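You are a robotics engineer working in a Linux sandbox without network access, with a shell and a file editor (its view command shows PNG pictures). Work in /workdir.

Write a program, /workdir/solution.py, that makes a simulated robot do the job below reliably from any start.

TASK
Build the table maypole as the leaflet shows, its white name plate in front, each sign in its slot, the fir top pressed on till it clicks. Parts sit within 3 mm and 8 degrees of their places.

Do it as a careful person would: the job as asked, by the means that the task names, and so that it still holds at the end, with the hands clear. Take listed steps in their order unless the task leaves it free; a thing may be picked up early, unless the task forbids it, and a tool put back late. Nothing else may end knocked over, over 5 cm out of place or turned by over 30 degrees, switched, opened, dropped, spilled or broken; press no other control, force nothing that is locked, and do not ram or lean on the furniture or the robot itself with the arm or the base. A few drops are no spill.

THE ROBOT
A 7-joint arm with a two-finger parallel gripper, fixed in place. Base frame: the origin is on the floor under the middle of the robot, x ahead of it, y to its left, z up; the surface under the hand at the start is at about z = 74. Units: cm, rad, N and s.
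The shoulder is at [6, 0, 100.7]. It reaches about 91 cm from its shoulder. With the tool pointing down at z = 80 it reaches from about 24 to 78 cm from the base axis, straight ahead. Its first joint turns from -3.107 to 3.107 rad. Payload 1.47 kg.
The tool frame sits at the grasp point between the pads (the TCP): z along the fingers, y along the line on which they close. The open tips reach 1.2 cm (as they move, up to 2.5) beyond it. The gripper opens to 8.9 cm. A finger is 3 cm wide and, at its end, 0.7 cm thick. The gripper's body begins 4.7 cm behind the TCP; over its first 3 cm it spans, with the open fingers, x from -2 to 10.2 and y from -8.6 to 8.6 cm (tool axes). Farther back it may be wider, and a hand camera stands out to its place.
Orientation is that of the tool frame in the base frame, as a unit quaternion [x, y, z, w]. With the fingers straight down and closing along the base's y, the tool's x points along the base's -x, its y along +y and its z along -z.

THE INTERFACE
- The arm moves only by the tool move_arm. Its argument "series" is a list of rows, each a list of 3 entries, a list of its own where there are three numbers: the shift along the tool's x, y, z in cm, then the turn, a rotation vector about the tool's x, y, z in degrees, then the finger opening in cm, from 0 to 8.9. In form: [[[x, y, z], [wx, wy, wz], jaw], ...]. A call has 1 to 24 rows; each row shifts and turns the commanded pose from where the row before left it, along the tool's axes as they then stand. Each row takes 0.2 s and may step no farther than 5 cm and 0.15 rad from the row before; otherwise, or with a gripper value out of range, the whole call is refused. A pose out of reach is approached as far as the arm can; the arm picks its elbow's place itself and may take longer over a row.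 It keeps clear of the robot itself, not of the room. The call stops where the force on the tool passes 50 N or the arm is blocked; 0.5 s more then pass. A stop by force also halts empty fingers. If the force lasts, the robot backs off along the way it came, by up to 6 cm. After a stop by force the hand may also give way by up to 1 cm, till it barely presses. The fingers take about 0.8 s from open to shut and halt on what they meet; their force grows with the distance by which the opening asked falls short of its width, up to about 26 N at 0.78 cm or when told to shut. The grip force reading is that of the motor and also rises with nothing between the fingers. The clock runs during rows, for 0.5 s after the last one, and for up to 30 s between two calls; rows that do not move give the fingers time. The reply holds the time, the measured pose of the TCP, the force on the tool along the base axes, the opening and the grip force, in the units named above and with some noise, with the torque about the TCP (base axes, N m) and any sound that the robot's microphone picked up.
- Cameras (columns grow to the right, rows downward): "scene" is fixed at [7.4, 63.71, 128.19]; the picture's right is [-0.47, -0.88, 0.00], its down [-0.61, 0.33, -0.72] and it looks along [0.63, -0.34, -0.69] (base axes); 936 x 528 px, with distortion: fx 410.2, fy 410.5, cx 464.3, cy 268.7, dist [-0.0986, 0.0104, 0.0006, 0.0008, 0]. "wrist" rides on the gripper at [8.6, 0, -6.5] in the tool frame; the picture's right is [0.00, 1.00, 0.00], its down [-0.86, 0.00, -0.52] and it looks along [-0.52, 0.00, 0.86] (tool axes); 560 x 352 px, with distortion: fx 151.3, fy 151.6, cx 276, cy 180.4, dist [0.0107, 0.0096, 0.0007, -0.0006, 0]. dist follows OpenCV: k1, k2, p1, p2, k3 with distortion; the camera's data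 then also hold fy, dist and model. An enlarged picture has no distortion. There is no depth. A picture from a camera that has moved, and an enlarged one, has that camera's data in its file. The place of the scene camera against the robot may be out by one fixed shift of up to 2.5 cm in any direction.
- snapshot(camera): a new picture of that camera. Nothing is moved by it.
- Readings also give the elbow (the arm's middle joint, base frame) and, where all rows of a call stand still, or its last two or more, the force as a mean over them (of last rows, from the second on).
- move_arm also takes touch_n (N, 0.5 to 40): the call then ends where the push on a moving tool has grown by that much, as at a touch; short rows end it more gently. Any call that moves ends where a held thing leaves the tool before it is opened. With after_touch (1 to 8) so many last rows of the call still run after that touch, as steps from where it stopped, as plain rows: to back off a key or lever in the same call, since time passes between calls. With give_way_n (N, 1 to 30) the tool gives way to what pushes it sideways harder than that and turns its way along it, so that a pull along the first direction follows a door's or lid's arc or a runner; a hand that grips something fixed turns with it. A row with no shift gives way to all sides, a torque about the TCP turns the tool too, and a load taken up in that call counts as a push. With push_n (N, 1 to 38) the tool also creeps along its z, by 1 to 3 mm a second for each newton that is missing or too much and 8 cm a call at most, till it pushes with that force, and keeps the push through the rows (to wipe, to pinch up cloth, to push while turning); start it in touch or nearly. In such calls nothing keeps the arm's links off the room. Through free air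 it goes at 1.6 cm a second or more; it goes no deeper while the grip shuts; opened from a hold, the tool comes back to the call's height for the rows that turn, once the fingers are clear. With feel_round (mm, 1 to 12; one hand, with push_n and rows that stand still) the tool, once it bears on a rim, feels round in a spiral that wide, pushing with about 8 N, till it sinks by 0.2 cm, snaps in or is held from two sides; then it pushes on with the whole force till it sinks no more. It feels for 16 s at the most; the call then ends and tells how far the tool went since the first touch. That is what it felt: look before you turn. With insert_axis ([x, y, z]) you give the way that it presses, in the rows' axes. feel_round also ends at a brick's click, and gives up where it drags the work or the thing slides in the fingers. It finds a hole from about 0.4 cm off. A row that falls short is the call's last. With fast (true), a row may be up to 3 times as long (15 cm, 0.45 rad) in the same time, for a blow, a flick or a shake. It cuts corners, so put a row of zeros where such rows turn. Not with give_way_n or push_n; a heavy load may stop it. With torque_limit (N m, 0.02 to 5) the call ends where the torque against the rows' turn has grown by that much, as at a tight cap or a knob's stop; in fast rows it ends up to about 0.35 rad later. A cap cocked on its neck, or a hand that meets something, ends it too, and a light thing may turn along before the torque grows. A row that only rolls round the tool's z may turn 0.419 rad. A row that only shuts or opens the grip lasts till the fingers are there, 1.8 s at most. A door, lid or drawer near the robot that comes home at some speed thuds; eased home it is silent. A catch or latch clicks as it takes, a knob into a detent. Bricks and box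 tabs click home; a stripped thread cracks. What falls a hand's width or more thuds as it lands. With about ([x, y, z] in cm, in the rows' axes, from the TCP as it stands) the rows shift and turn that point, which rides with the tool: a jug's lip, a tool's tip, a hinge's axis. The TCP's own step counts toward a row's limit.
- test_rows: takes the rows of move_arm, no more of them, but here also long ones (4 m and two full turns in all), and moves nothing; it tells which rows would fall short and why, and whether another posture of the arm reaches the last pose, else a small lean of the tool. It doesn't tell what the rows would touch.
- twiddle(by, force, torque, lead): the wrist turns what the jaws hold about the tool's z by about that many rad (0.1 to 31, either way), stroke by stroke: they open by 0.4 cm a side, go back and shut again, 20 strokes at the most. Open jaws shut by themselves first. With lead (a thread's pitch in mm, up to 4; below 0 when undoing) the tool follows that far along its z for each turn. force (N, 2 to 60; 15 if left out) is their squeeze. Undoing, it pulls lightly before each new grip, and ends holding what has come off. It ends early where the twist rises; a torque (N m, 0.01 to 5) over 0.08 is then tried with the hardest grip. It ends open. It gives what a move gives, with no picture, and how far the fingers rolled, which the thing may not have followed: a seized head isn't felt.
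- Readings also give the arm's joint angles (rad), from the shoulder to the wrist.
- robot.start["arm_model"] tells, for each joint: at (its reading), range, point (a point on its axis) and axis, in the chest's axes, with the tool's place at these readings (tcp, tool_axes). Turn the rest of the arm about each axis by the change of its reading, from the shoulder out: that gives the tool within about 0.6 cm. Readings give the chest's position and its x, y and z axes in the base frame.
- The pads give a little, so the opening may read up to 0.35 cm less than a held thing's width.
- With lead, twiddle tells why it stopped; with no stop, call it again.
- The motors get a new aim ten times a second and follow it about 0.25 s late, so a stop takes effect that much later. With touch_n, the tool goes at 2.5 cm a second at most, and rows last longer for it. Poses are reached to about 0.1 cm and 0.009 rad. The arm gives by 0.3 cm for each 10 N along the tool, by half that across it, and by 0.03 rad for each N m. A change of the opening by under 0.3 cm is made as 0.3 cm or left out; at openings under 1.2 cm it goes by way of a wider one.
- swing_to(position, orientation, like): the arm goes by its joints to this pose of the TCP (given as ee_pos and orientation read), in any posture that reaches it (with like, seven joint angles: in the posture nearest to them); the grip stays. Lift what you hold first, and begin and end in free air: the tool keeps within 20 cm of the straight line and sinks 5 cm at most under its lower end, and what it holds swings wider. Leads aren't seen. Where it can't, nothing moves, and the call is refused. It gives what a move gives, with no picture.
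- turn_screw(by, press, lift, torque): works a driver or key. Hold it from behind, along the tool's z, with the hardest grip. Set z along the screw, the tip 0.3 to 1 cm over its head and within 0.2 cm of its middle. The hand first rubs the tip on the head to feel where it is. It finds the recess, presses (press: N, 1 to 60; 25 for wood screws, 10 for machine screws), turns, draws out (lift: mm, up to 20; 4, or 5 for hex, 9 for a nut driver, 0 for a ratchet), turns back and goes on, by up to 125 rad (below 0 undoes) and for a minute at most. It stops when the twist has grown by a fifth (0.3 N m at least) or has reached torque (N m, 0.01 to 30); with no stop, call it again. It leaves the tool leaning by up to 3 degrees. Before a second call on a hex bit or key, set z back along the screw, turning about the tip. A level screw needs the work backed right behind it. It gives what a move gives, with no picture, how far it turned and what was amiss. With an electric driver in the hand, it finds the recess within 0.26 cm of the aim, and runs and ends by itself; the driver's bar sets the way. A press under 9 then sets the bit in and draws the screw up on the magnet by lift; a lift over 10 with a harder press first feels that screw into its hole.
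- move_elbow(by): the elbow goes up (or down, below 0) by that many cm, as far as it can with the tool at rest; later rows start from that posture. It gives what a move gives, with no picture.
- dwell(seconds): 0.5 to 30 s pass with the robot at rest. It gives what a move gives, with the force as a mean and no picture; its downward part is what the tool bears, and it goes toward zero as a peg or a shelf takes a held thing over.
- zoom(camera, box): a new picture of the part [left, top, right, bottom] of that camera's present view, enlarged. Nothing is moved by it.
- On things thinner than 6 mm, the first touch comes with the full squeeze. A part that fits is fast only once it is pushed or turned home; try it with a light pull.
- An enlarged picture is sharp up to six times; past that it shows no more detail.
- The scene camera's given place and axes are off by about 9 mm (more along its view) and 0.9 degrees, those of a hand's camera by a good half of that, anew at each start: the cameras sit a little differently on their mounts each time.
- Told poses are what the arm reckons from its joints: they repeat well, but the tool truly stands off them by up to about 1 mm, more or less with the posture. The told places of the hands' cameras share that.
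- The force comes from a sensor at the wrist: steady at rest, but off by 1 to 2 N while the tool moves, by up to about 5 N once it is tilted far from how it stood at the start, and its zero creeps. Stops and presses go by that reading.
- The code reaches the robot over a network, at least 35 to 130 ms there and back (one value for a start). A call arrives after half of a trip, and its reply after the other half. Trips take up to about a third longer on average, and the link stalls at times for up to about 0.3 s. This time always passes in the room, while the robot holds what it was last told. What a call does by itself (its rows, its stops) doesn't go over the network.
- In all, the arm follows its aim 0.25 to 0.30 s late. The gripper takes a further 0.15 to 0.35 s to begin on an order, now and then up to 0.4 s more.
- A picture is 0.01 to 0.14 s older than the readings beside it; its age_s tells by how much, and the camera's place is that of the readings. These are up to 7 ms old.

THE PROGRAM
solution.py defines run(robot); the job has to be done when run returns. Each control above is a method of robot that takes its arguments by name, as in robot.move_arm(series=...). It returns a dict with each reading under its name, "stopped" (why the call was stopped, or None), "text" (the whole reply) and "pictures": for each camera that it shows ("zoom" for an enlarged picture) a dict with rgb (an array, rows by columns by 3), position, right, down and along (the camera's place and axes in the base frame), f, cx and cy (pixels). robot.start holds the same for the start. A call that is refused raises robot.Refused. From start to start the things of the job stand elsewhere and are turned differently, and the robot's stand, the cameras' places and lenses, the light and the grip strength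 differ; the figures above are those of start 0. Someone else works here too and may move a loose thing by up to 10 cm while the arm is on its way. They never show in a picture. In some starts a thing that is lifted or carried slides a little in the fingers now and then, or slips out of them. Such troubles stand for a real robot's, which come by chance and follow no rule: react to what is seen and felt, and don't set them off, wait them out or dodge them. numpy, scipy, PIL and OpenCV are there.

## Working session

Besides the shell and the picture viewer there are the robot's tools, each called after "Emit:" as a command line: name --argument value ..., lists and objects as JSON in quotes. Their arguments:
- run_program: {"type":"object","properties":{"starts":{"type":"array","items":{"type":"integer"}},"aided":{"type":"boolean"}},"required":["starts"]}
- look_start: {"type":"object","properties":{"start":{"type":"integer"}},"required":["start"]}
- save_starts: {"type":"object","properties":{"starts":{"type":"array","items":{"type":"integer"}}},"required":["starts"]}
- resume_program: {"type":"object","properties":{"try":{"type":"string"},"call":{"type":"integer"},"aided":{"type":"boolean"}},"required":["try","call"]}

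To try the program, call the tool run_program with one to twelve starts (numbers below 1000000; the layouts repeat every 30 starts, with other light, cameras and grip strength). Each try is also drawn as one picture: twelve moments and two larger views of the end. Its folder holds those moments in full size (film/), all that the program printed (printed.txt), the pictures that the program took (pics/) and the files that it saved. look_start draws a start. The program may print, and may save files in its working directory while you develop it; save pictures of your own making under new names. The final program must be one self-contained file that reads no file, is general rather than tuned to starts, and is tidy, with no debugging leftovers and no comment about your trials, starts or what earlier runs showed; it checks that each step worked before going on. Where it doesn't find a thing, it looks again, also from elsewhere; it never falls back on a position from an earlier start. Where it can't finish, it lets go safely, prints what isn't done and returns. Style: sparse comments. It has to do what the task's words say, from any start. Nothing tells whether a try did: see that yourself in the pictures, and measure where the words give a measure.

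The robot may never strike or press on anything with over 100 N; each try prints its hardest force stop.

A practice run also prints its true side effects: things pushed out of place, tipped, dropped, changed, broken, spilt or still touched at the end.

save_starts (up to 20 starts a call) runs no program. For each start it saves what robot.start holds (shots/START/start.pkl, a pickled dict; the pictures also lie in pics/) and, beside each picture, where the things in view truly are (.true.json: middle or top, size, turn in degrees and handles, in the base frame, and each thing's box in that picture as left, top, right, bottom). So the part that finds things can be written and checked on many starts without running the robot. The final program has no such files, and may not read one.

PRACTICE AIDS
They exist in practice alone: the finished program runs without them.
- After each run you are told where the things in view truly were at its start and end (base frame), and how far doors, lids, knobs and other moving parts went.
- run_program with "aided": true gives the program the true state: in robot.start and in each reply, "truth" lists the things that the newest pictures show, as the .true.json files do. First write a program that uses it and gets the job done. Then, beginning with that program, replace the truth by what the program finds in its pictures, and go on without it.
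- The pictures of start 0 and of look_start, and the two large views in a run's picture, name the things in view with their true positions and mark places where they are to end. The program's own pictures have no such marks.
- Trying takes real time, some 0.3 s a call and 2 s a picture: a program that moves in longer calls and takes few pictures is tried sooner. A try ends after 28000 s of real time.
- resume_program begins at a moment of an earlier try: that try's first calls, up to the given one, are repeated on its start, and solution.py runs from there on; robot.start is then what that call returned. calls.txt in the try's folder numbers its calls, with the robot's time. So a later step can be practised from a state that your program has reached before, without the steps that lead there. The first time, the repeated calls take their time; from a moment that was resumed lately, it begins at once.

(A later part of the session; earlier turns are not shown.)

```bash
cd /workdir && cat src/e_motion.py src/f_plan.py src/g_job.py
```

```text
# ---------------------------------------------------------------- moving

def hand_boxes(jaw):
    """Boxes round the hand, as middles and half sizes. All but the fingers have a margin."""
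    y, z = jaw / 2, tip_reach(jaw)
    finger = [(-1.5, 1.5, y, y + 0.75, z - 2, z - 0.4), (-1.1, 1.1, y, y + 0.75, z - 1, z),
              (-1.65, 1.65, y, y + 1.6, z - 6, z - 2), (-1.9, 1.9, y, y + 4.4, -9, z - 4.6)]
    body = [(-2.6, 2.6, -6, 6, -9, -4.5), (-4.6, 4.6, -6, 6, -17, -7.2), (6.2, 10.8, -2.2, 2.2, -9.5, -4.1),
            (3, 9, -1.5, 1.5, -14, -8), (-7.4, -3, -3.5, 3.5, -14, -8.2)]
    boxes = np.array(finger + [(a, b, -d, -c, e, f) for a, b, c, d, e, f in finger] + body).reshape(-1, 3, 2)
    return boxes.mean(2), (boxes[..., 1] - boxes[..., 0]) / 2


class Room:
    """Tells how clear of the things and the table the arm is, with that opening and that load."""

    def __init__(self, chain, table, things, jaw=OPEN, load=((0, 0, 0),)):
        self.chain, self.table, self.jaw, self.load = chain, table, jaw, load
        self.cloud = np.vstack([apply(T, shape.cloud) for shape, T in things] + [np.zeros((1, 3))])
        self.tree = cKDTree(self.cloud)

    def hand_height(self, H, jaw):
        middles, halves = hand_boxes(jaw)
        return np.min(apply(H, middles)[:, 2] - halves @ np.abs(H[2, :3])) - self.table

    def hand_gap(self, H, jaw):
        middles, halves = hand_boxes(jaw)
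        p = apply(inv(H), self.cloud)
        p = p[np.all((p > (middles - halves).min(0) - 4) & (p < (middles + halves).max(0) + 4), axis=1)]
        return (np.abs(p[:, None] - middles) - halves).max(2).min(initial=4.0)

    def height(self, H):
        return min(self.hand_height(H, self.jaw), apply(H, self.load)[:, 2].min() - self.table)

    def link_gap(self, H, joints):
        line = np.vstack([spaced(joints[3], joints[4], 3), spaced(joints[4], joints[6], 3), joints[[4, 6]],
                          apply(H, [(0, 0, -19), (0, 0, -25)])])
        return min(self.tree.query(line, distance_upper_bound=11.0)[0].min(), line[:, 2].min() - self.table) - 7.0

    def gap(self, q):
        H, joints, _ = self.chain.forward(q)
        load_gap = self.tree.query(apply(H, self.load), distance_upper_bound=4.0)[0].min()
        stand_gap = np.linalg.norm((H[:3, 3] - self.chain.shoulder)[:2]) - 22
        return min(self.hand_gap(H, self.jaw), self.link_gap(H, joints), self.height(H), load_gap, stand_gap)

    def route(self, start, goal, clear=2.5, cruise=9.5):
        """Joint positions between which straight moves lead from start to goal."""
        chain, rng = self.chain, np.random.default_rng(1)
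        ends, nodes = np.array([start, goal]), [start, goal]
        for q, rise, inward in itertools.product((start, goal, (start + goal) / 2), (4, 9, 15, 24), (0, 8, 18)):
            H = chain.forward(q)[0]
            nodes.append(chain.solve(pose(rise * UP - inward * unit((H[:3, 3] - chain.shoulder) * (1, 1, 0))) @ H, q))
        for t in rng.random(30):
            q = start + t * (goal - start) + rng.normal(size=7) * (0.3, 0.3, 0, 0.3, 0.2, 0.2, 0.5)
            nodes.append(q if chain.allows(q) else None)
        nodes = np.array([q for q in nodes if q is not None])
        slack = np.array([self.gap(start), self.gap(goal)]) - 0.25
        hands = np.array([chain.forward(q)[0] for q in ends])
        heights = np.array([self.height(H) for H in hands]) - 1.5

        def free(q):
            H = chain.forward(q)[0]
            floor = min(cruise, np.min(heights + 0.6 * np.linalg.norm(hands[:, :2, 3] - H[:2, 3], axis=1)))
            margin = min(clear, np.min(slack + 0.15 * np.linalg.norm((ends - q) * LEVERS, axis=1)))
            return self.height(H) > floor and self.gap(q) > margin
        nodes = nodes[[free(q) for q in nodes]]
        lengths = np.linalg.norm((nodes[:, None] - nodes) * LEVERS, axis=2) + 4
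        proven = set()
        while True:
            before = dijkstra(lengths, indices=1, return_predecessors=True)[1]
            if before[0] < 0:
                raise NoWay('no clear way for the arm')
            path = [0]
            while path[-1] != 1:
                path.append(before[path[-1]])
            for a, b in sorted(set(zip(path, path[1:])) - proven):
                steps = rng.permutation(spaced(nodes[a] * LEVERS, nodes[b] * LEVERS, 1.5)) / LEVERS
                if not all(free(q) for q in steps):
                    lengths[a, b] = lengths[b, a] = 0
                    break
                proven.add((a, b))
            else:
                return nodes[path]


class Arm:
    """The robot's controls and its newest readings."""

    def __init__(self, robot):
        self.robot, self.chain = robot, Chain(robot.start)
        self.clicked = False
        self.read(robot.start)
        self.aim, self.jaw = self.hand, OPEN

    def read(self, reply):
        self.hand = pose(reply['ee_pos'], Rotation.from_quat(reply['orientation']).as_matrix())
        self.joints = np.array(reply['joint angles'])
        self.width = reply['grip_width']
        self.force = np.array(reply.get('mean force', reply['force']))
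        self.clicked |= any(sound in str(reply.get('heard')) for sound in ('snap', 'click'))
        self.reply = reply

    def call(self, control, **arguments):
        try:
            self.read(control(**arguments))
        except self.robot.Refused as refusal:
            self.aim = self.hand
            raise NoWay(str(refusal))

    def posture(self):
        return self.chain.solve(self.aim, self.joints, strict=False)

    def follow(self, poses, slack=1.5, **options):
        """Goes through the poses; tells whether it got to the end."""
        for k in range(0, len(poses), 24):
            rows = []
            for T in poses[k:k + 24]:
                step = inv(self.aim) @ T
                rows.append([step[:3, 3].tolist(), np.degrees(rotvec(step[:3, :3])).tolist(), float(self.jaw)])
                self.aim = T
            self.call(self.robot.move_arm, series=rows, **options)
            if self.reply['stopped'] or apart(self.hand, self.aim)[0] > slack:
                self.aim = self.hand
                return False
        return True

    def line(self, T, step=3.0, **options):
        distance, angle = apart(self.aim, T)
        n = int(max(distance / step, angle / 0.13)) + 1
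        return self.follow([blend(self.aim, T, (k + 1) / n) for k in range(n)], **options)

    def set_jaw(self, opening):
        self.jaw = min(opening, OPEN)
        self.follow([self.aim])

    def swing(self, T, q):
        self.call(self.robot.swing_to, position=T[:3, 3].tolist(), like=q.tolist(),
                  orientation=Rotation.from_matrix(T[:3, :3]).as_quat().tolist())
        self.aim = self.hand

    def travel(self, T, room):
        """Goes to T round all that is in the way."""
        start, goal = self.posture(), self.chain.solve(T)
        if start is None or goal is None:
            raise NoWay('a pose is out of reach')
        path = room.route(start, goal)
        for a, b in zip(path, path[1:]):
            fine = [self.chain.forward(a + t * (b - a))[0] for t in np.linspace(0, 1, 21)]
            n = int(20 * max(max(d / 4.5, w / 0.135) for d, w in map(apart, fine, fine[1:]))) + 1
            if not self.follow([self.chain.forward(a + (k + 1) / n * (b - a))[0] for k in range(n)]):
                raise Trouble('the arm was stopped on its way')
            if abs(self.joints[2]) > 0.3 and room.gap(b) > 2.4:
                self.swing(self.aim, b)

    def settle(self, T, point):
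        """Goes to T, and then trims the place of that point of the tool's frame."""
        self.line(T, step=1.0, touch_n=6)
        for _ in range(5):
            error = apply(T, point) - apply(self.hand, point)
            if np.linalg.norm(error * (1, 1, 0.4)) < 0.04 or np.linalg.norm(error) > 0.6:
                break
            self.line(pose(0.8 * error) @ self.aim)


# ---------------------------------------------------------------- planning grips

# tool is the tool's pose in the part's frame.
Grip = namedtuple('Grip', 'cost tool hold opening', defaults=(OPEN,))


def finger_low(H, jaw):
    """The height of the fingers' lowest corner."""
    corners = [(x, y, z) for x, z in ((1.5, -0.4), (1.1, 0), (-1.1, 0), (-1.5, -0.4)) for y in (0, 0.75)]
    return min(apply(H @ P, corners)[:, 2].min() for P in finger_poses(jaw))


def grips(kind, T):
    """All ways to hold a part that lies at T, the plainest first."""
    found, upright = [], lean(T) < 0.35
    for hold in kind.holds:
        yaws = heading(T[2]) + np.array([0, HALF]) if hold.round and not upright else hold.yaws
        floor = max(kind.shape.bottom(T) + 0.12, T[2, 3] + hold.floor if upright else 0)
        for yaw, tilt in itertools.product(yaws, np.radians(np.arange(-120, 121, 7.5))):
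            H = T @ hand_pose(hold.point, yaw, tilt)
            if H[2, 2] > -0.4 or abs(H[2, 1]) > 0.5:
                continue
            H = H @ shift(np.clip(1.6 * H[2, 0], -0.8, 0.8), 0, hold.depth - tip_reach(hold.width))
            H = shift(z=max(0, floor - finger_low(H, hold.width))) @ H
            x, _, z = apply(inv(H) @ T, hold.point)
            if abs(x) < 1.45 and z < tip_reach(hold.width) - 0.1:
                found.append(Grip(2 * abs(tilt) + np.arccos(min(-H[2, 2], 1)) + hold.cost, inv(T) @ H, hold))
    return sorted(found, key=lambda grip: grip.cost)


def headroom(shape, T, H):
    """How far the hand has to rise from H to be clear of the part at T."""
    return max(shape.top(T) - finger_low(H, 2) + 3, 6)


def strain(room, H, rise, width, openings):
    """How awkward it is to come down to H and work the fingers there, and with which opening; or None."""
    q = room.chain.solve(H)
    if q is None or room.chain.solve(shift(z=rise) @ H, q) is None:
        return None
    if min(room.link_gap(H, room.chain.forward(q)[1]), room.hand_height(H, width) + 0.15, room.hand_gap(H, width)) < 0:
        return None
    best = None
    for k, spare in enumerate(openings):
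        opening = min(width + spare, OPEN)
        gap = min(room.hand_gap(shift(z=z) @ H, opening) for z in np.linspace(0, rise, 6))
        cost = 0.4 * k + 1.5 * max(0.7 - gap, 0) + 0.05 * q[6] ** 2 + 0.1 * q[4] ** 2 + max(0.9 - q[3], 0)
        if gap > 0.05 and finger_low(H, opening) > room.table and (best is None or cost < best[0]):
            best = cost, opening
        if best and gap > 0.7:
            break
    return best


def picks(room, kind, T, final):
    """The grips that the arm can take on a part at T."""
    own = Room(room.chain, room.table, [(kind.shape, T)])
    for grip in grips(kind, T):
        H, width = T @ grip.tool, grip.hold.width
        if (grip.hold.final or not final) and own.hand_gap(H, width + 0.8) > 0:
            effort = strain(room, H, headroom(kind.shape, T, H), width, (2.4, 1.4, 0.8))
            if effort:
                yield grip._replace(cost=grip.cost + effort[0], opening=effort[1])


def seating(room, step, goal, tool, width):
    """The cost of the best of the part's like poses at the goal, its turn, and the opening that lets go; or None."""
    options, folds = [], step.kind.folds
    for k in range(folds):
        T = goal @ turn(z=k * FULL / folds)
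        rise = max(step.depth + 4, headroom(step.kind.shape, T, T @ tool))
        effort = strain(room, T @ tool, rise, width, (1.4, 0.4))
        if effort:
            reversed_sign = k > 0 and step.kind in SIGNS
            options.append((effort[0] + 0.8 * reversed_sign, turn(z=k * FULL / folds), effort[1]))
    return min(options, key=lambda option: option[0], default=None)


def direct_grip(room, step, T, goal, choices=16):
    """A grip that takes the part from T straight to its seat, or None."""
    options = []
    for grip in picks(room, step.kind, T, final=True):
        seat = seating(room, step, goal, grip.tool, grip.hold.width)
        if seat:
            options.append(grip._replace(cost=grip.cost + seat[0]))
            if len(options) >= choices:
                break
    return min(options, key=lambda grip: grip.cost, default=None)


def layings(kind, T, spots):
    """Poses in which the part, now at T, could be put down."""
    if kind in SIGNS:
        tips = [unit(np.cross(face, UP)) * np.arccos(np.clip(face[2], -1, 1)) for face in (T[:3, 1], -T[:3, 1])]
        rests = [turn(*share * tip) @ T for share in (1, 0.75, 0.55) for tip in tips if np.linalg.norm(tip) < 2.5]
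    else:
        rests = [turn()] + [kind.levelled(T)] * bool(lean(T) > 0.6)
    for rest, spot, k in itertools.product(rests, spots, (0, 1, -1, 2, -2, 3, -3, 4, -4, 5, -5, 6)):
        yield pose(spot) @ kind.grounded(turn(z=k * FULL / 12) @ rest)


def can_lay(room, kind, T, tool, width):
    return strain(room, T @ tool, headroom(kind.shape, T, T @ tool), width, (1.4,)) is not None


def viewpoints(room, hand, kind, T, others, beside=None):
    """Poses of the hand from which the camera sees the thing well, and from another side than beside."""
    shape, options = kind.shape, []
    target, distance = apply(T, shape.middle), max(18.0, 2.5 * shape.radius)
    points = apply(T, shape.points[:30] + 0.1 * shape.normals[:30])
    near = [(s, inv(P)) for s, P in others if np.linalg.norm(apply(P, s.middle) - target) < s.radius + distance]
    for slant, around in itertools.product((0.42, 0.75), all_round(12)):
        way = apply(turn(z=around) @ turn(y=slant), UP)
        alike = 0 if beside is None else way @ unit(beside - target)
        if alike > 0.95:
            continue
        eye = target + distance * way
        hidden = np.any([s.hides(apply(B, eye), apply(B, points)) for s, B in near], axis=0).mean()
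        endwise = 0 if kind.round else abs(way @ T[:3, 0])
        flaws = 6 * hidden + slant + 3 * endwise + 10 * max(alike - 0.7, 0)
        bearing = room.chain.bearing(eye)
        for side, pitch, back in itertools.product((azimuth(hand), bearing, bearing + 1.3, bearing - 1.3),
                                                   (0.05, 0.33), (0, 5, 11)):
            outward = way @ (np.cos(side), np.sin(side), 0)
            H = hand_pose(eye + back * way, side, pitch - np.arctan2(outward, way[2])) @ shift(-8.6, 0, 6.5)
            far, angle = apart(hand, H)
            options.append((flaws + far / 40 + 0.7 * angle + back / 8 + 0.2 * abs(wrap(side - bearing)), H))
    for _, H in sorted(options, key=lambda option: option[0]):
        q = room.chain.solve(H) if room.height(H) > 7 and room.hand_gap(H, room.jaw) > 3 else None
        if q is not None and room.gap(q) > 3:
            yield H


# ---------------------------------------------------------------- keeping track of the things

Sweep = namedtuple('Sweep', 'views centre reach')


class Bench:
    """Knows where the things are, and looks for them with the arm."""

    def __init__(self, robot):
        self.arm = Arm(robot)
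        self.eyes = Eyes(robot, self.arm)
        self.table, self.area = TABLE, None
        kinds = [FOOT, LEAFLET, HOLDER, *SIGNS, BOARD, TIP, SECTION, SECTION, LONG_ARM, SHORT_ARM, LARGE_WREATH,
                 SMALL_WREATH, FIR_TOP]
        self.things = [Thing(kind) for kind in kinds]
        self.foot, self.leaflet, self.holder = self.things[:3]
        self.board = self.things[kinds.index(BOARD)]
        self.built = [self.foot]
        self.held = self.hold = self.in_hand = None

    def known(self, *but):
        return [(t.shape, t.pose) for t in self.things if t.pose is not None and t is not self.held and t not in but]

    def loose(self):
        return [thing for thing in self.things[2:] if thing not in self.built and thing is not self.held]

    def room(self, *but):
        load = apply(self.in_hand, self.held.shape.cloud) if self.held else np.zeros((1, 3))
        return Room(self.arm.chain, self.table, self.known(*but), self.arm.width, load)

    def below(self, point):
        return np.r_[point[:2], self.table]

    def go(self, H):
        self.arm.travel(H, self.room())

    def go_first(self, poses):
        """Goes to the first of the poses that the arm can get to; tells whether there was one."""
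        room = self.room()
        for H in poses:
            q = self.arm.chain.solve(H)
            if q is not None and room.gap(q) > 1.5:
                try:
                    self.arm.travel(H, room)
                    return True
                except NoWay:
                    pass
        return False

    def sweep(self, spots, height, reach):
        """Views of the table round each spot: from as nearly above as the arm gets, and from the next spot."""
        views = []
        for spot, last in zip(spots, np.roll(spots, 1, axis=0)):
            side = self.arm.chain.bearing(spot)
            if self.go_first(hand_pose(spot, side, slant) @ shift(z=-height - extra) @ turn(y=0.3) @ shift(-8.6, 0, 6.5)
                             for extra in (0, 8) for slant in (0, 0.15, -0.15, 0.3, -0.3, 0.45, -0.45, 0.6, 0.75)):
                views += [self.shoot(point, 20) for point in (spot, last) if self.eyes.covers(point)]
        return Sweep(views, np.mean(spots, axis=0), reach)

    def overview(self, bearing):
        views = []
        for radius, height, tilt in ((38, 46, 0.5), (50, 42, 0.35)):
            p = self.arm.chain.shoulder * (1, 1, 0) + apply(turn(z=bearing), (radius, 0, self.table + height))
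            H = hand_pose(p, bearing, tilt)
            self.arm.swing(H, self.arm.chain.solve(H))
            views.append(self.eyes.shoot(p, 100))
        return views

    def find_foot(self):
        """Finds the foot and the leaflet from high up."""
        arm = self.arm
        arm.line(shift(z=max(0.0, self.table + 38 - arm.hand[2, 3])) @ arm.hand)
        first = arm.chain.bearing(arm.hand[:3, 3])
        for bearing in np.clip(first + np.array([0, 0.8, -0.8, 1.6, -1.6]), -1.8, 1.8):
            views = self.overview(bearing)
            found = sightings(FOOT, views, (), colour_spots(FOOT, views, (), self.below(arm.hand[:3, 3]), 70, 6))
            note('foot', np.array([a for a, _ in found]))  #DEV
            if found and found[0][0] > 0.55:
                foot = found[0][1]
                views += self.overview(arm.chain.bearing(foot[:3, 3]))
                foot = sightings(FOOT, views[2:], (), [self.below(foot[:3, 3])])[0][1]
                score, leaflet = find_leaflet(views, foot)
                note('leaflet', score)  #DEV
                if score > 0.45:
                    self.foot.pose, self.leaflet.pose = foot, leaflet
                    return views[2:]
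        raise Trouble('the foot and the leaflet are not to be seen')

    def calibrate(self, overviews):
        """Measures the camera's mount and the foot; tells whether all views of the foot agree."""
        target = apply(self.foot.pose, (0, 0, 2.4))
        side, views = self.arm.chain.bearing(target), []
        for roll, tilt, back in ((0, 0.1, 24), (0, 0.45, 12), (0, -0.3, 12), (1.4, -0.4, 12), (1.7, 0.1, 12),
                                 (-1.4, -0.4, 12), (-1.7, 0.1, 12)):
            if self.go_first(hand_pose(target, side + roll, share * tilt) @ shift(-5, 0, -back - extra)
                             for share, extra in ((1, 0), (0.6, 3), (0.3, 8), (0, 14))):
                views.append(self.eyes.shoot(target, 8.5))
        self.foot.pose = self.eyes.calibrate(overviews + views, FOOT.levelled(self.foot.pose))
        note('views', np.array([agreement(FOOT.shape, self.foot.pose, [view]) for view in overviews + views]))  #DEV
        if any(agreement(FOOT.shape, self.foot.pose, [view]) < 0.55 for view in overviews + views):
            self.eyes.mount = self.eyes.told
            return False
        self.table = self.foot.pose[2, 3]
        self.leaflet.pose = fit_resting(LEAFLET, self.leaflet.pose, overviews, (), rise=0.5, reaches=(1.5, 1, 0.5))
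        return True

    def survey(self, offset=0.0):
        """Views of the whole work area."""
        spots = [(-14, 16), (-40, 16), (-40, -5), (-14, -5), (14, -5), (40, -5), (40, 16), (14, 16)]
        return self.sweep(apply(self.foot.pose, [(x + offset, y - offset / 2, 0) for x, y in spots]), 42, 62)

    def look_round(self, point, height=36):
        """Views of the table round the point."""
        T = pose(self.below(point)) @ turn(z=self.arm.chain.bearing(point))
        return self.sweep(apply(T, [(5, 10, 0), (-9, 0, 0), (5, -10, 0)]), height, 24)

    def candidates(self, thing, sweep, known, guesses=()):
        """The places in which the sweep seems to show the thing, with their scores, the likeliest first."""
        kind, found, distinct = thing.kind, [], []
        rack, places = (self.holder, HOLDER_SLOTS) if kind in SIGNS else (self.board, BOARD_PEGS * (kind is TIP))
        if rack.pose is not None:
            found = sightings(kind, sweep.views, known, (), [rack.pose @ place for place in places])
            found = [(score + 0.35 * (kind in SIGNS and not thing.handled), T) for score, T in found]
        if not found or found[0][0] < 0.6 or thing.hint is not None:
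            spots = colour_spots(kind, sweep.views, known, sweep.centre, sweep.reach, 8)
            found += sightings(kind, sweep.views, known, spots, guesses)
        for score, T in sorted(found, key=lambda item: -item[0]):
            if score > 0.4 and all(apart(T, other)[0] > 1.5 for _, other in distinct):
                distinct.append((score, self.facing(T, HALF) if kind is HOLDER else T))
        note('  candidates', kind.name, *['%.2f %s' % (a, np.round(apply(T, kind.shape.middle), 1)) for a, T in distinct[:3]])  #DEV
        return distinct

    def review(self, sweep, things):
        """Looks in the sweep for those of the things that are missing, or may not be where they were."""
        former = {}
        for thing in things:
            if thing.pose is not None and np.linalg.norm(thing.middle - sweep.centre) < sweep.reach:
                found = sightings(thing.kind, sweep.views, self.known(thing), (), [thing.pose])
                former[thing] = found[0][0] if found else 0.0, thing.pose
        for thing, (score, _) in former.items():
            if score < (0.75 if thing is self.holder else 0.5):
                thing.pose = None
        for thing in things:
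            if thing.pose is None:
                found = self.candidates(thing, sweep, self.known())
                if thing in former:
                    found.append((max(former[thing][0] + 0.1, 0.55), former[thing][1]))
                thing.pose = max(found, key=lambda item: item[0], default=(0, None))[1]

    def take_stock(self):
        if not any(self.calibrate(self.find_foot()) for _ in range(3)):
            raise Trouble('the views of the foot do not agree')
        for offset in (0, 8):
            missing = [thing for thing in self.things if thing.pose is None]
            if missing:
                self.review(self.survey(offset), missing)
        self.area = Delaunay(np.vstack([apply(T, shape.corners)[:, :2] for shape, T in self.known()]))

    def bears(self, thing, shape, T):
        """Whether the thing lies right under the shape at T."""
        points = apply(T, shape.cloud)
        under = points[points[:, 2] < points[:, 2].min() + 0.3] - 0.4 * UP
        return thing.pose is not None and thing.shape.solids[0].distance(apply(inv(thing.pose), under)).min() < 0

    def ground(self, thing, T):
        """The height of what the thing would rest on at T."""
        if thing.kind in SIGNS and lean(T) < 0.35:
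            return self.table + HOLDER_SLOTS[0][2, 3]
        return max([self.table] + [self.table + other.shape.solids[0].high[0, 2] for other in self.loose()
                                   if other.kind in SLABS and other is not thing and self.bears(other, thing.shape, T)])

    def inspect(self, thing):
        """Measures a thing from two sides; tells whether it is there."""
        kind, others, views = thing.kind, self.known(thing), []
        for _ in range(2):
            beside = views[0].camera[:3, 3] if views else None
            poses = viewpoints(self.room(), self.arm.aim, kind, thing.pose, others, beside)
            if self.go_first(itertools.islice(poses, 8)):
                views.append(self.shoot(thing.middle, thing.shape.radius + 2))
        starts = [thing.pose @ turn(z=a) for a in all_round(5 if kind in (SECTION, TIP) else 1)]
        fits = [fit_resting(kind, T, views, others, tilt=0.1, rise=0.5) for T in starts]
        score, T = max(((likeness(kind, T, views, others), T) for T in fits), key=lambda item: item[0])
        level = kind.levelled(T)
        drop = self.ground(thing, level) - kind.shape.bottom(level)
        free = T  #DEV
        if apart(level, T)[1] < 0.06:
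            level, rise = (shift(z=drop) @ level, 0.003) if abs(drop) < 0.8 else (level, 0.15)
            level = fit_resting(kind, level, views, others, 0.001, rise, (0.3, 0.2, 0.12, 0.07, 0.05))
            if likeness(kind, level, views, others) > score - 0.12:
                T = level
        there = bool(views) and score > 0.45 and likeness(kind, T, views[-1:], others) > 0.25
        if there:
            thing.pose = T
        report('inspect', thing, score, '%.2f' % likeness(kind, T, views, others), 'free', delta(pose(thing.middle), T, free))  #DEV
        return there

    def locate(self, thing, guesses=()):
        """Makes sure of a loose thing's place, and looks ever farther afield if it is not there."""
        if thing.pose is not None:
            if self.inspect(thing):
                return
            thing.lose()
        for offset in [None] * (thing.hint is not None) + [-4, 6]:
            sweep = self.look_round(thing.hint) if offset is None else self.survey(offset)
            self.review(sweep, [other for other in self.loose() if other is not thing])
            for _, T in self.candidates(thing, sweep, self.known(), guesses)[:3]:
                thing.pose = T
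                if self.inspect(thing):
                    return
                thing.pose = None
        raise Lost('the %s is nowhere to be seen' % thing.kind.name)

    def locate_maypole(self):
        """Follows the foot, with all that stands on it, if it has been moved."""
        def carry(before):
            for thing in self.built[1:]:
                thing.pose = self.foot.pose @ inv(before) @ thing.pose
        before = self.foot.pose
        found = self.candidates(self.foot, self.look_round(self.foot.middle, 52), self.known(*self.built), [before])
        if found and apart(found[0][1], before)[0] > 0.3:
            self.foot.pose = found[0][1]
            carry(before)
            self.inspect(self.foot)
            carry(found[0][1])

    def facing(self, T, period):
        """The like pose that is turned as the foot is."""
        return T @ turn(z=period * np.round((heading(self.foot.pose[:3, 0]) - heading(T[:3, 0])) / period))

    def skew(self, T):
        """How far a part at T has to be turned to line up with the foot."""
        return wrap(heading(self.foot.pose[:3, 0]) - heading(T[:3, 0]), QUARTER)

    def shoot(self, point, radius):
        """A view of something other than the held part."""
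        view = self.eyes.shoot(point, radius)
        view.load = (self.held.shape, self.in_hand) if self.held else None
        return view
```

```bash
cd /workdir && cat src/h_hand.py src/i_build.py; cat dev/harness.py dev/build.py dev/ed.py dev/sum.py dev/show.sh dev/lib.py dev/util.py dev/pic.py
```

```text
# ---------------------------------------------------------------- handling the parts

class Handler(Bench):
    """Takes parts up and puts them down."""

    def check_hold(self):
        if abs(self.arm.width - self.hold.width) > 0.4:
            raise Trouble('the %s is not in the fingers as it should be' % self.held.kind.name)

    def back_off(self):
        """Rises till the hand and its load are clear of everything."""
        arm, room = self.arm, self.room()
        for _ in range(3):
            rise, q = 0.0, arm.posture()
            while q is not None and rise < 18 and room.gap(q) < 2.8:
                q = arm.chain.solve(shift(z=rise + 1) @ arm.aim, q, strict=False)
                rise += q is not None
            if rise == 0 or arm.line(shift(z=rise) @ arm.aim, step=0.5, touch_n=15):
                return

    def grasp(self, part, grip):
        """Closes the fingers on the part, with a look from above it and another just before."""
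        arm, kind, shape = self.arm, part.kind, part.shape
        arm.set_jaw(grip.opening)
        self.go(shift(z=headroom(shape, part.pose, part.pose @ grip.tool)) @ part.pose @ grip.tool)
        others, views, before = self.known(part), [], part.pose
        for _ in range(2):
            views.append(self.shoot(part.middle, min(shape.radius, 6) + 1))
            T = refine(shape, part.pose, views, [0.1, 0.1, 0.005, 0.001, 0.001, 0.02], others,
                       (0.2, 0.12, 0.07, 0.05), before)
            report('take', part, agreement(shape, T, views[-1:], others), delta(pose(part.middle), part.pose, T))  #DEV
            if agreement(shape, T, views[-1:], others) < 0.4:
                raise Trouble('the %s is no longer where it was' % kind.name)
            part.pose = T
            arm.settle(T @ grip.tool, 1.5 * UP)
            if apart(arm.hand, T @ grip.tool)[0] > 0.4:
                raise Trouble('the fingers met something at the %s' % kind.name)
        arm.set_jaw(0)
        if abs(arm.width - grip.hold.width) > 0.4:
            arm.set_jaw(grip.opening)
            raise Trouble('the fingers missed the %s' % kind.name)
        self.held, self.hold, self.in_hand = part, grip.hold, inv(arm.hand) @ part.pose
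        self.in_hand[1, 3] -= apply(self.in_hand, grip.hold.point)[1]
        part.handled = True

    def take(self, part, grip):
        self.grasp(part, grip)
        self.back_off()
        self.check_hold()

    def look_in_hand(self):
        """Measures how the part sits in the fingers; tells whether it has slid."""
        self.check_hold()
        shape = self.held.shape
        view = self.eyes.shoot(apply(self.arm.hand @ self.in_hand, shape.middle), min(shape.radius, 7) + 1)
        T = view.hand @ self.in_hand
        pads = view.hand @ pose(apply(self.in_hand, self.hold.point))
        frame = pads @ turn(y=np.arctan2(self.in_hand[0, 2], self.in_hand[2, 2]))
        spin = 0.1 if self.hold.round else 0.01
        still = refine(shape, T, [view], [0.02, 0.05, 0.01, 0.002, 0.005, spin], reaches=(0.15, 0.1, 0.06, 0.05),
                       frame=frame)
        axis = np.arange(-1.5, 1.6, 0.15)
        poses = [pads @ turn(y=a) @ inv(pads) @ T for a in np.arange(-0.7, 0.71, 0.07)]
        rough = search(shape, poses, grid(axis, [0], axis) @ pads[:3, :3].T, [view], 0.15)
        fits = [refine(shape, P, [view], [0.3, 0.05, 0.3, 0.005, 0.1, 3 * spin], frame=P @ inv(T) @ frame)
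                for P in [T] + [P for _, P in rough[:3]]]
        score, best = max(((agreement(shape, P, [view]), P) for P in fits),
                          key=lambda item: item[0] + 0.12 * (item[1] is fits[0]))
        stirred = np.linalg.norm(apply(inv(pads) @ still, self.hold.point)[::2]) > 0.12
        slid = score > agreement(shape, still, [view]) + (0.01 if stirred else 0.07)
        self.in_hand = inv(view.hand) @ (best if slid else still)
        self.held.pose = view.hand @ self.in_hand  #DEV
        report('in hand', self.held, score, 'SLID' * int(slid), '%.2f' % agreement(shape, still, [view]), delta(pads, T, still), delta(pads, T, best))  #DEV
        if score < 0.35:
            raise BadGrip('the %s is not to be made out in the fingers' % self.held.kind.name)
        return slid

    def let_go(self, opening):
        arm, part = self.arm, self.held
        self.check_hold()
        part.pose = arm.hand @ self.in_hand
        arm.set_jaw(opening)
        self.held = None
        self.back_off()

    def lay(self, T, height=4.0):
        """Puts the held part down at T."""
        arm = self.arm
        self.go(shift(z=height) @ T @ inv(self.in_hand))
        arm.line(shift(z=-height - 0.6) @ arm.aim, step=0.3, touch_n=3)
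        self.let_go(arm.width + 1.4)

    def free_spots(self, part):
        """Free places on the table between the things, within easy reach."""
        cloud = self.room(part).cloud[:-1]
        spots = apply(self.foot.pose, grid(np.arange(-44, 45, 2), np.arange(-20, 31, 2), [0]))
        space = cKDTree(cloud[:, :2]).query(spots[:, :2])[0] - part.shape.radius
        inside = self.area.find_simplex((spots[:, None] + circle(3, 0, 6))[..., :2]).min(1) >= 0
        radius = np.linalg.norm((spots - self.arm.chain.shoulder)[:, :2], axis=1)
        cost = np.abs(radius - 50) / 4 - np.minimum(space, 9)
        chosen = []
        for k in np.argsort(cost):
            if inside[k] and space[k] > 1 and all(np.linalg.norm(spots[k] - spot) > 8 for spot in chosen):
                chosen.append(spots[k])
        return chosen[:5]

    def move_over(self, part, suits=lambda T: True):
        """Lays the part down anew in a free place, in a pose that suits."""
        room = self.room(part)
        usable = sorted(itertools.islice(picks(room, part.kind, part.pose, final=False), 24), key=lambda g: g.cost)
        for T in layings(part.kind, part.pose, self.free_spots(part)):
            grip = next((g for g in usable if can_lay(room, part.kind, T, g.tool, g.hold.width)), None)
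            if grip and suits(part.kind.levelled(T)):
                note('  RELAY', T[:3, 3], lean(T))  #DEV
                self.take(part, grip)
                self.look_in_hand()
                return self.lay(T)
        raise Trouble('the hand cannot get at the %s' % part.kind.name)

    def set_aside(self):
        """Puts the held part down in any free place."""
        part, room = self.held, self.room()
        self.hold = self.hold._replace(width=self.arm.width)
        for T in layings(part.kind, self.arm.hand @ self.in_hand, self.free_spots(part)):
            if can_lay(room, part.kind, T, inv(self.in_hand), self.hold.width):
                note('  ASIDE', T[:3, 3], lean(T))  #DEV
                return self.lay(T, 7.0)
        raise Trouble('there is no place to put the %s down' % part.kind.name)

    def recover(self, keep):
        """Gets the hand clear after a mishap; it keeps that part if it still has it well."""
        arm = self.arm
        if self.held:
            arm.follow([arm.aim] * 4)
            if arm.width < 0.2:
                self.held.pose = arm.hand @ self.in_hand
                self.held.lose()
                self.held = None
        self.back_off()
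        if self.held and (self.held is not keep or abs(arm.width - self.hold.width) > 0.4):
            self.set_aside()


# ---------------------------------------------------------------- building

def tries(twisty):
    """Small changes of pose with which a part is offered to its seat, one after the other."""
    shifts = [pose(p) for p in np.vstack([circle(0.12, 0, 6), circle(0.24, 0, 10)])]
    turns = [turn(z=way * a) for a in (0.12, 0.24, 0.4, 0.55, 0.7) for way in (1, -1)] * twisty
    return [pose()] * 3 + turns[:4] + shifts + turns[4:]


class Builder(Handler):
    def goal(self, step):
        """Where the step's part belongs, on the maypole as it stands."""
        mate = self.built[step.on].pose
        if step.kind in SIGNS:
            return self.facing(mate, HALF) @ step.seat
        T = self.facing(mate @ step.seat, QUARTER)
        play = HALF if self.built[step.on].kind is TIP else 0.04
        return T @ turn(z=np.clip(self.skew(T), -play, play))

    def seated(self, part, step):
        off = inv(self.goal(step)) @ part.pose
        note('  off seat', off[:3, 3], round(np.degrees(lean(off)), 1), 'skew', round(np.degrees(self.skew(part.pose)), 1)) if np.hypot(*off[:2, 3]) < 3 else 0  #DEV
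        return np.hypot(*off[:2, 3]) < 0.35 and abs(off[2, 3]) < 0.4 and lean(off) < 0.12

    def fetch(self, part, step):
        """Takes the part so that it can go on its seat, or else makes that possible."""
        for other in self.loose():
            if other is not part and other.kind.holds and other.pose is not None:
                if part.kind in SLABS and self.bears(part, other.shape, other.pose):
                    self.locate(other)
                    return self.move_over(other)
        room, goal = self.room(part), self.goal(step)
        grip = direct_grip(room, step, part.pose, goal)
        if grip:
            note('  grip', round(grip.cost, 2), grip.hold.width, grip.opening, 'tilt', round(np.degrees(np.arctan2(grip.tool[2, 0], -grip.tool[2, 2]))), 'yaw', round(np.degrees(azimuth(grip.tool)), 1))  #DEV
            self.take(part, grip)
        else:
            self.move_over(part, lambda T: direct_grip(room, step, T, goal, 1))

    def shift_mate(self, mate, T):
        """Notes a new pose for a part of the maypole; a cross arm takes its signs along."""
        for sign in self.signs_on(mate):
            sign.pose = T @ inv(mate.pose) @ sign.pose
        mate.pose = T

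    def signs_on(self, mate):
        return [part for part, step in zip(self.built[1:], STEPS) if step.kind in SIGNS and self.built[step.on] is mate]

    def sight_seat(self, step, spin):
        """Measures, from both sides of the way down, the part that the held one goes on."""
        mate, views = self.built[step.on], []
        H = self.goal(step) @ spin @ inv(self.in_hand)
        for side in (1, -1):
            if self.go_first(shift(z=step.depth + up) @ H @ shift(y=side * out)
                             for out, up in ((4, 4), (2.5, 4), (3, 8), (0, 4))):
                views.append(self.shoot(apply(self.goal(step), (step.depth - 1) * UP), 6.5))
        others = self.known(mate)
        T = refine(mate.shape, mate.pose, views, [0.15, 0.15, 0.01, 0.001, 0.003, 0.03], others,
                   (0.45, 0.3, 0.2, 0.12, 0.07, 0.05))
        note('  mate', delta(self.foot.pose, mate.pose, T), round(agreement(mate.shape, T, views, others), 2))  #DEV
        if agreement(mate.shape, T, views, others) < 0.45:
            self.locate_maypole()
            self.measure(mate)
            raise Trouble('the %s was not where it had been' % mate.kind.name)
        self.shift_mate(mate, T)

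    def measure(self, part):
        """Inspects a part of the maypole."""
        before, there = part.pose, self.inspect(part)
        after, part.pose = part.pose, before
        self.shift_mate(part, after)
        return there

    def insert(self, step):
        """Lowers the held part onto its seat, by touch, and lets go."""
        arm, kind = self.arm, step.kind
        self.look_in_hand()
        seat = seating(self.room(), step, self.goal(step), inv(self.in_hand), self.hold.width)
        if not seat:
            raise BadGrip('the %s cannot be set in this grip' % kind.name)
        _, spin, opening = seat
        self.sight_seat(step, spin)
        goal = self.goal(step) @ spin
        self.go(shift(z=step.depth + 3) @ goal @ inv(self.in_hand))
        arm.clicked = False
        for k, change in enumerate(tries(self.hold.round and kind in (SECTION, TIP))):
            if k % 2 == 0 and self.look_in_hand():
                raise Trouble('the %s slid in the fingers' % kind.name)
            if self.offer(step, goal @ change):
                return self.finish(step, goal @ change, opening)
        raise BadGrip('the %s does not find its seat' % kind.name)

    def offer(self, step, goal):
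        """Tries once to lower the held part to the goal; if it will not go, lifts it off again."""
        arm = self.arm

        def height():
            self.check_hold()
            return (inv(goal) @ arm.hand @ self.in_hand)[2, 3]
        arm.settle(shift(z=step.depth + 0.3) @ goal @ inv(self.in_hand), self.in_hand[:3, 3])
        arm.line(shift(z=-1.0) @ arm.aim, step=0.12, touch_n=2.5)
        note('  peck', (inv(goal) @ arm.hand @ self.in_hand)[:3, 3] - step.depth * UP, arm.force)  #DEV
        rest = 0.25 * (step.kind is FIR_TOP)
        if height() < step.depth - 0.45:
            for force in (2.5, 3) if step.kind in SIGNS else (4, 6, 9):
                if height() > rest + 0.12:
                    arm.line(shift(z=-height() - 0.05) @ arm.aim, step=0.25, touch_n=force)
                    note('  down', (inv(goal) @ arm.hand @ self.in_hand)[:3, 3], arm.force)  #DEV
            if height() < rest + 0.3:
                return True
        arm.line(shift(z=step.depth + 0.4 - height()) @ arm.aim, step=0.5)
        return False

    def finish(self, step, T, opening):
        """Presses the held part home, or turns it about the pole till the pose T lines up, and lets go."""
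        mate, angle = self.built[step.on], self.skew(T)
        if step.kind is FIR_TOP:
            self.press()
        elif abs(angle) > 0.01:
            twist = mate.pose @ turn(z=angle) @ inv(mate.pose)
            note('  twist', round(np.degrees(angle), 1))  #DEV
            self.arm.line(twist @ self.arm.aim, step=0.15, touch_n=6)
            if step.kind in SIGNS:
                self.shift_mate(mate, twist @ mate.pose)
        self.let_go(opening)

    def press(self):
        """Presses straight down till it clicks."""
        arm, start = self.arm, self.arm.hand
        for _ in range(24):
            arm.follow([shift(z=-0.15) @ arm.aim] * 3, slack=4)
            note('  press', arm.hand[:3, 3] - start[:3, 3], arm.force, arm.reply.get('heard'))  #DEV
            if arm.clicked or arm.force[2] > 42 or start[2, 3] - arm.hand[2, 3] > 0.9:
                break
        arm.follow([blend(arm.aim, arm.hand, t) for t in (0.3, 0.6, 1)])

    def touch_up(self, part, step, T):
        """Takes hold of a part on its seat once more to finish it."""
        grip = min(itertools.islice(picks(self.room(part), part.kind, part.pose, final=True), 8),
                   key=lambda g: g.cost, default=None)
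        note('  TOUCH UP', grip is not None)  #DEV
        if grip:
            self.grasp(part, grip._replace(opening=min(grip.opening, grip.hold.width + 1.4)))
            self.finish(step, T, min(grip.opening, grip.hold.width + 1.4))

    def add(self, step):
        """Carries out one step of the leaflet."""
        part = max((thing for thing in self.loose() if thing.kind is step.kind),
                   key=lambda thing: 0 if thing.pose is None else thing.shape.bottom(thing.pose))
        touch_ups, trouble = 0, None
        for _ in range(16):
            try:
                if trouble:
                    self.recover(None if isinstance(trouble, BadGrip) else part)
                    trouble = None
                if self.held:
                    self.insert(step)
                self.locate(part, [shift(z=z) @ self.goal(step) for z in np.arange(0, step.depth + 0.4, 0.7)])
                finished = self.arm.clicked if step.kind is FIR_TOP else abs(self.skew(part.pose)) < 0.07
                if not self.seated(part, step):
                    self.fetch(part, step)
                elif finished or touch_ups == 2:
                    return self.built.append(part)
                else:
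                    touch_ups += 1
                    self.touch_up(part, step, self.goal(step) if step.kind in SIGNS else part.pose)
            except Lost:
                raise
            except Trouble as mishap:
                print('Trying again:', mishap)
                trouble = mishap
        raise Trouble('the %s would not go on' % step.kind.name)

    def line_up_arms(self):
        """Turns each cross arm, by an outer sign, till it runs along the name plate."""
        for cross_arm in [part for part in self.built if self.signs_on(part)]:
            for sign in self.signs_on(cross_arm)[-2:]:
                step = STEPS[self.built.index(sign) - 1]
                if not self.measure(cross_arm) or abs(self.skew(cross_arm.pose) * step.seat[0, 3]) < 0.15:
                    break
                try:
                    if self.inspect(sign):
                        self.touch_up(sign, step, cross_arm.pose)
                except Trouble as mishap:
                    print('Trying again:', mishap)
                    self.recover(None)

    def build(self):
        self.take_stock()
        for step in STEPS:
            note('STEP', step.kind.name)  #DEV
            self.add(step)
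            if step.kind in (TIP, FIR_TOP):
                self.line_up_arms()

    def withdraw(self):
        """Empties the hand and takes it well away from the maypole."""
        self.recover(None)
        side = self.arm.chain.bearing(self.arm.hand[:3, 3])
        base = self.arm.chain.shoulder * (1, 1, 0)
        self.go_first(hand_pose(base + apply(turn(z=side), (radius, 0, self.table + 46)), side, 0.3) for radius in (34, 42))


def run(robot):
    builder = Builder(robot)
    TAP.builder = builder  #DEV
    try:
        builder.build()
        print('The maypole is built.')
    except Trouble as trouble:
        print('Stopped: %s.' % trouble)
        print('Not put on:', ', '.join(step.kind.name for step in STEPS[len(builder.built) - 1:]) or 'nothing')
    try:
        builder.withdraw()
    except Trouble as trouble:
        print('The hand is not clear: %s.' % trouble)


# ---- dev harness
import pickle, time, traceback, builtins
np.set_printoptions(precision=2, suppress=True, linewidth=200)
NOTES = []
class Tap:
    builder = None
    def __init__(s, robot):
        s.r = robot; s.Refused = robot.Refused; s.start = robot.start; s.log = [('start', {}, s.strip(robot.start), None)]; s.truth = []; s.t = 0; s.places = {}
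    def strip(s, o):
        return dict(o, pictures={c: {k: v for k, v in p.items() if k != 'rgb'} for c, p in (o.get('pictures') or {}).items()})
    def state(s):
        b = s.builder
        return b and dict(things=[(t.kind.name, t.pose) for t in b.things], held=b.held and b.things.index(b.held), in_hand=b.in_hand, hold=b.hold and tuple(b.hold), mount=b.eyes.mount, told=b.eyes.told, tc=b.eyes.table_colour, table=b.table, width=b.arm.width, built=[b.things.index(t) for t in b.built])
    def __getattr__(s, name):
        def call(**kw):
            o = getattr(s.r, name)(**kw); s.log.append((name, kw, s.strip(o), s.state() if name == 'zoom' else None)); s.t = o.get('t', s.t)
            if o.get('truth') and name == 'zoom': s.truth = o['truth']
            if o.get('heard') or o.get('stopped') and 'as much as was asked' not in o['stopped']: note('!!', name, o.get('stopped'), o.get('heard'), o.get('ee_pos'), o.get('grip_width'))
            return o
        return call
def note(*a): NOTES.append(' '.join(['[%d %.0fs]' % (len(TAP.log) - 1, TAP.t)] + [str(x) for x in a]))
def print(*a): note('>>', *a)
def delta(frame, A, B):
    D = inv(frame) @ B @ inv(A) @ frame
    return '(%.2f %.2f %.2f|%.1f %.1f %.1f)' % (*D[:3, 3], *np.degrees(rotvec(D[:3, :3])))
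def report(tag, thing, score, *more):
    text = ''
    if thing.pose is not None:
        text = '%s lean %.0f yaw %.1f' % (thing.middle, np.degrees(lean(thing.pose)), np.degrees(heading(thing.pose[:3, 0])))
        L = [t for t in TAP.truth if thing.kind.name in t['name']]
        if L and tag != 'find':
            t = min(L, key=lambda t: np.linalg.norm(thing.middle - t['centre'])); text += ' err %s yaw %s tilt %s' % (thing.middle - t['centre'], t['yaw'], t['tilt'])
    note(' ', tag, thing.kind.name, '%.2f' % score, text, *more)
_run = run
def run(robot):
    global TAP
    TAP = Tap(robot); t0 = time.process_time()
    try: _run(TAP)
    except Exception: print('CRASH', traceback.format_exc())
    note('cpu', round(time.process_time() - t0))
    pickle.dump(TAP.log, open('log.pkl', 'wb')); open('notes.txt', 'w').write('\n'.join(NOTES) + '\n')
import glob,sys
s=''.join(open(f).read() for f in sorted(glob.glob('src/*.py')))
if 'final' in sys.argv: s=''.join(l for l in s.splitlines(True) if not l.rstrip().endswith('#DEV'))
else: s+=open('dev/harness.py').read()+''.join(open(f).read() for f in sys.argv[1:])
open('solution.py','w').write(s); compile(s,'solution.py','exec'); print(len(s.splitlines()),'lines')
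def sub(f,a,b,n=1):
    import glob
    f=glob.glob(f'/workdir/src/{f}_*.py')[0]
    s=open(f).read(); assert s.count(a)>=1,(f,a); assert n==0 or s.count(a)==1,('many',f,a); open(f,'w').write(s.replace(a,b))
def between(f,a,b,new):
    import glob
    f=glob.glob(f'/workdir/src/{f}_*.py')[0]
    s=open(f).read(); i=s.index(a); j=s.index(b,i) if b else len(s); open(f,'w').write(s[:i]+new+s[j:])
# usage: sum.py RUNNO  -> compact summary
import sys,glob,re
for d in sorted(glob.glob(f'runs/{sys.argv[1]}_start*'),key=lambda d:int(d.split('start')[1])):
    try: L=open(d+'/notes.txt').read().splitlines()
    except Exception: print(d,'no notes'); continue
    print('==',d,L[-1], 'pecks',sum(' peck ' in l for l in L)); step='';n=0
    for l in L:
        if 'STEP' in l: step=l.split('STEP')[1]
        if re.search('>>|!!|SLID|RELAY|ASIDE|TOUCH UP|INJECT',l) and 'None snap' not in l:
            n+=1
            if n<=int(sys.argv[2] if len(sys.argv)>2 else 8) or 'Stopped' in l or 'built' in l: print('  ',step[:14].ljust(14),re.sub(r'\s+',' ',l).replace('; the commanded pose is now the measured one','')[:210])
#!/bin/bash
# show.sh RUN from to [grep -v pattern]
awk -v a=$2 -v b=$3 '{n=substr($1,2)+0; if(n>=a&&n<=b)print}' runs/$1/notes.txt | grep -Ev "${4:-XXXX}" | sed -E 's/ +/ /g; s/ [0-9]+s\]/]/; s/\[ /[/g; s/ \]/]/g; s/([^0-9])0\.([0-9])/\1.\2/g' | cut -c1-190
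import glob as _g
for _f in sorted(_g.glob('src/*.py')): exec(compile(open(_f).read(),_f,'exec'))
exec(open('dev/util.py').read())
def note(*a): print(*a)
import pickle,glob,time,sys
np.set_printoptions(precision=3,suppress=True,linewidth=160)
def told(pic): return pose(pic['position'],Rotation.from_matrix(np.array([pic['right'],pic['down'],pic['along']]).T).as_matrix())
def load(run,tags=None):
    L=pickle.load(open(f'runs/{run}/log.pkl','rb')); fs=sorted(f for f in glob.glob(f'runs/{run}/pics/*.png') if '/000_' not in f)
    assert len(fs)==len(L)
    for l,f in zip(L,fs): l['pic']['rgb']=cv2.imread(f)[:,:,::-1].copy(); l['file']=f
    W=[l for l in L if l['pic']['rgb'].shape[1]==560]
    Ms=[inv(pose(l['p'],l['R']))@told(l['pic']) for l in W]
    M=pose(np.mean([m[:3,3] for m in Ms],0),Rotation.from_matrix([m[:3,:3] for m in Ms]).mean().as_matrix())
    W=[l for l in W if l['cam']=='zoom']
    tc=np.median(np.vstack([l['pic']['rgb'][:200:4,::4].reshape(-1,3) for l in W if l['tag'] in('survey','short cross arm','little fir top','striped pole section') or 'arm pre' in l['tag'] or 'section pre' in l['tag']]),0)
    V=[]
    for l in W:
        if tags and not any(t in l['tag'] for t in tags): continue
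        v=View(l['pic'],told(l['pic'])@inv(M),M,tc,l['w']); v.tag=l['tag']; v.rgb=l['pic']['rgb']; v.file=l['file']; V.append(v)
    TT={}
    for l in L:
        for t in l['truth'] or []: TT.setdefault((t['name'],round(t['centre'][0]/3),round(t['centre'][1]/3)),t)
    return V,M,list(TT.values())
def draw(v,items,sc=1,others=()):
    im=cv2.resize(np.ascontiguousarray(np.clip(v.image*140,0,255).astype(np.uint8)[:,:,::-1]),None,fx=sc,fy=sc,interpolation=cv2.INTER_CUBIC)
    for s,T in items:
        for p in outline(s,T,v,others)[1]:
            cv2.circle(im,tuple(np.round(((p+0.5)*sc-0.5)*16).astype(int)),10,(255,255,0),-1,cv2.LINE_AA,4)
    return im
def sheet(ims,cols,name='dev/a.png',sc=1):
    h=max(i.shape[0] for i in ims);w=max(i.shape[1] for i in ims);rows=(len(ims)+cols-1)//cols
    M=np.zeros((rows*h,cols*w,3),np.uint8)
    for k,i in enumerate(ims): M[k//cols*h:k//cols*h+i.shape[0],k%cols*w:k%cols*w+i.shape[1]]=i
    cv2.imwrite(name,cv2.resize(M,None,fx=sc,fy=sc,interpolation=cv2.INTER_AREA))
def true_pose(t):
    return pose(t['centre'])@turn(z=np.radians(t['yaw']))@shift(z=-t['size'][2]/2)
class Run:
    def __init__(s,run):
        s.log=pickle.load(open(f'runs/{run}/log.pkl','rb'))
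        s.zooms=[k for k,l in enumerate(s.log) if l[0]=='zoom']
        fs=sorted(glob.glob(f'runs/{run}/pics/*_zoom.png'),key=lambda f:int(f.split('/')[-1].split('_')[0]))
        s.files=dict(zip(s.zooms,fs)); s.notes=open(f'runs/{run}/notes.txt').read().splitlines()
    def last(s,k,n=1): return [z for z in s.zooms if z<=k][-n:]
    def state(s,k): return s.log[s.last(k)[0]][3]
    def truth(s,k,name=''): return [t for t in s.log[s.last(k)[0]][2].get('truth') or [] if name in t['name']]
    def things(s,k):
        K={x.name:x for x in globals().values() if isinstance(x,Kind)}
        return [(K[n],T) for n,T in s.state(k)['things']]
    def known(s,k,*but): return [(K.shape,T) for i,(K,T) in enumerate(s.things(k)) if T is not None and i not in but and i!=s.state(k)['held']]
    def view(s,k):
        k=s.last(k)[0]; st=s.state(k); pic=dict(s.log[k][2]['pictures']['zoom'],rgb=cv2.imread(s.files[k])[:,:,::-1].copy())
        v=View(pic,told(pic)@inv(st['told']),st['mount'],st['tc'],st['width']); v.rgb=pic['rgb']; return v
    def views(s,k,n): return [s.view(z) for z in s.last(k,n)]
    def calls(s,pat):
        import re
        return [int(l[1:].split()[0]) for l in s.notes if re.search(pat,l)]
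def delta(frame, A, B):
    D = inv(frame) @ B @ inv(A) @ frame
    return '(%.2f %.2f %.2f|%.1f %.1f %.1f)' % (*D[:3, 3], *np.degrees(rotvec(D[:3, :3])))
def crop(v,items,p,r,size=300,others=()):
    c=v.project(p); h=r*v.scale(p); sc=size/(2*h)
    im=draw(v,items,sc,others); M=np.float32([[1,0,size/2-(c[0]+.5)*sc],[0,1,size/2-(c[1]+.5)*sc]])
    return cv2.warpAffine(im,M,(size,size))
# usage: pic.py RUN cols scale call...
import sys,glob,subprocess
run=sys.argv[1]
calls=[int(l.split()[0]) for l in open(f'runs/{run}/calls.txt') if l.strip().endswith('zoom')]
fs=sorted(glob.glob(f'runs/{run}/pics/*_zoom.png'),key=lambda f:int(f.split('/')[-1].split('_')[0]))
print(len(calls),len(fs))
F=dict(zip(calls,fs))
subprocess.run(['python3','dev/mont.py','dev/a.png',sys.argv[2],sys.argv[3]]+[F[max(c for c in calls if c<=int(k))] for k in sys.argv[4:]])
```

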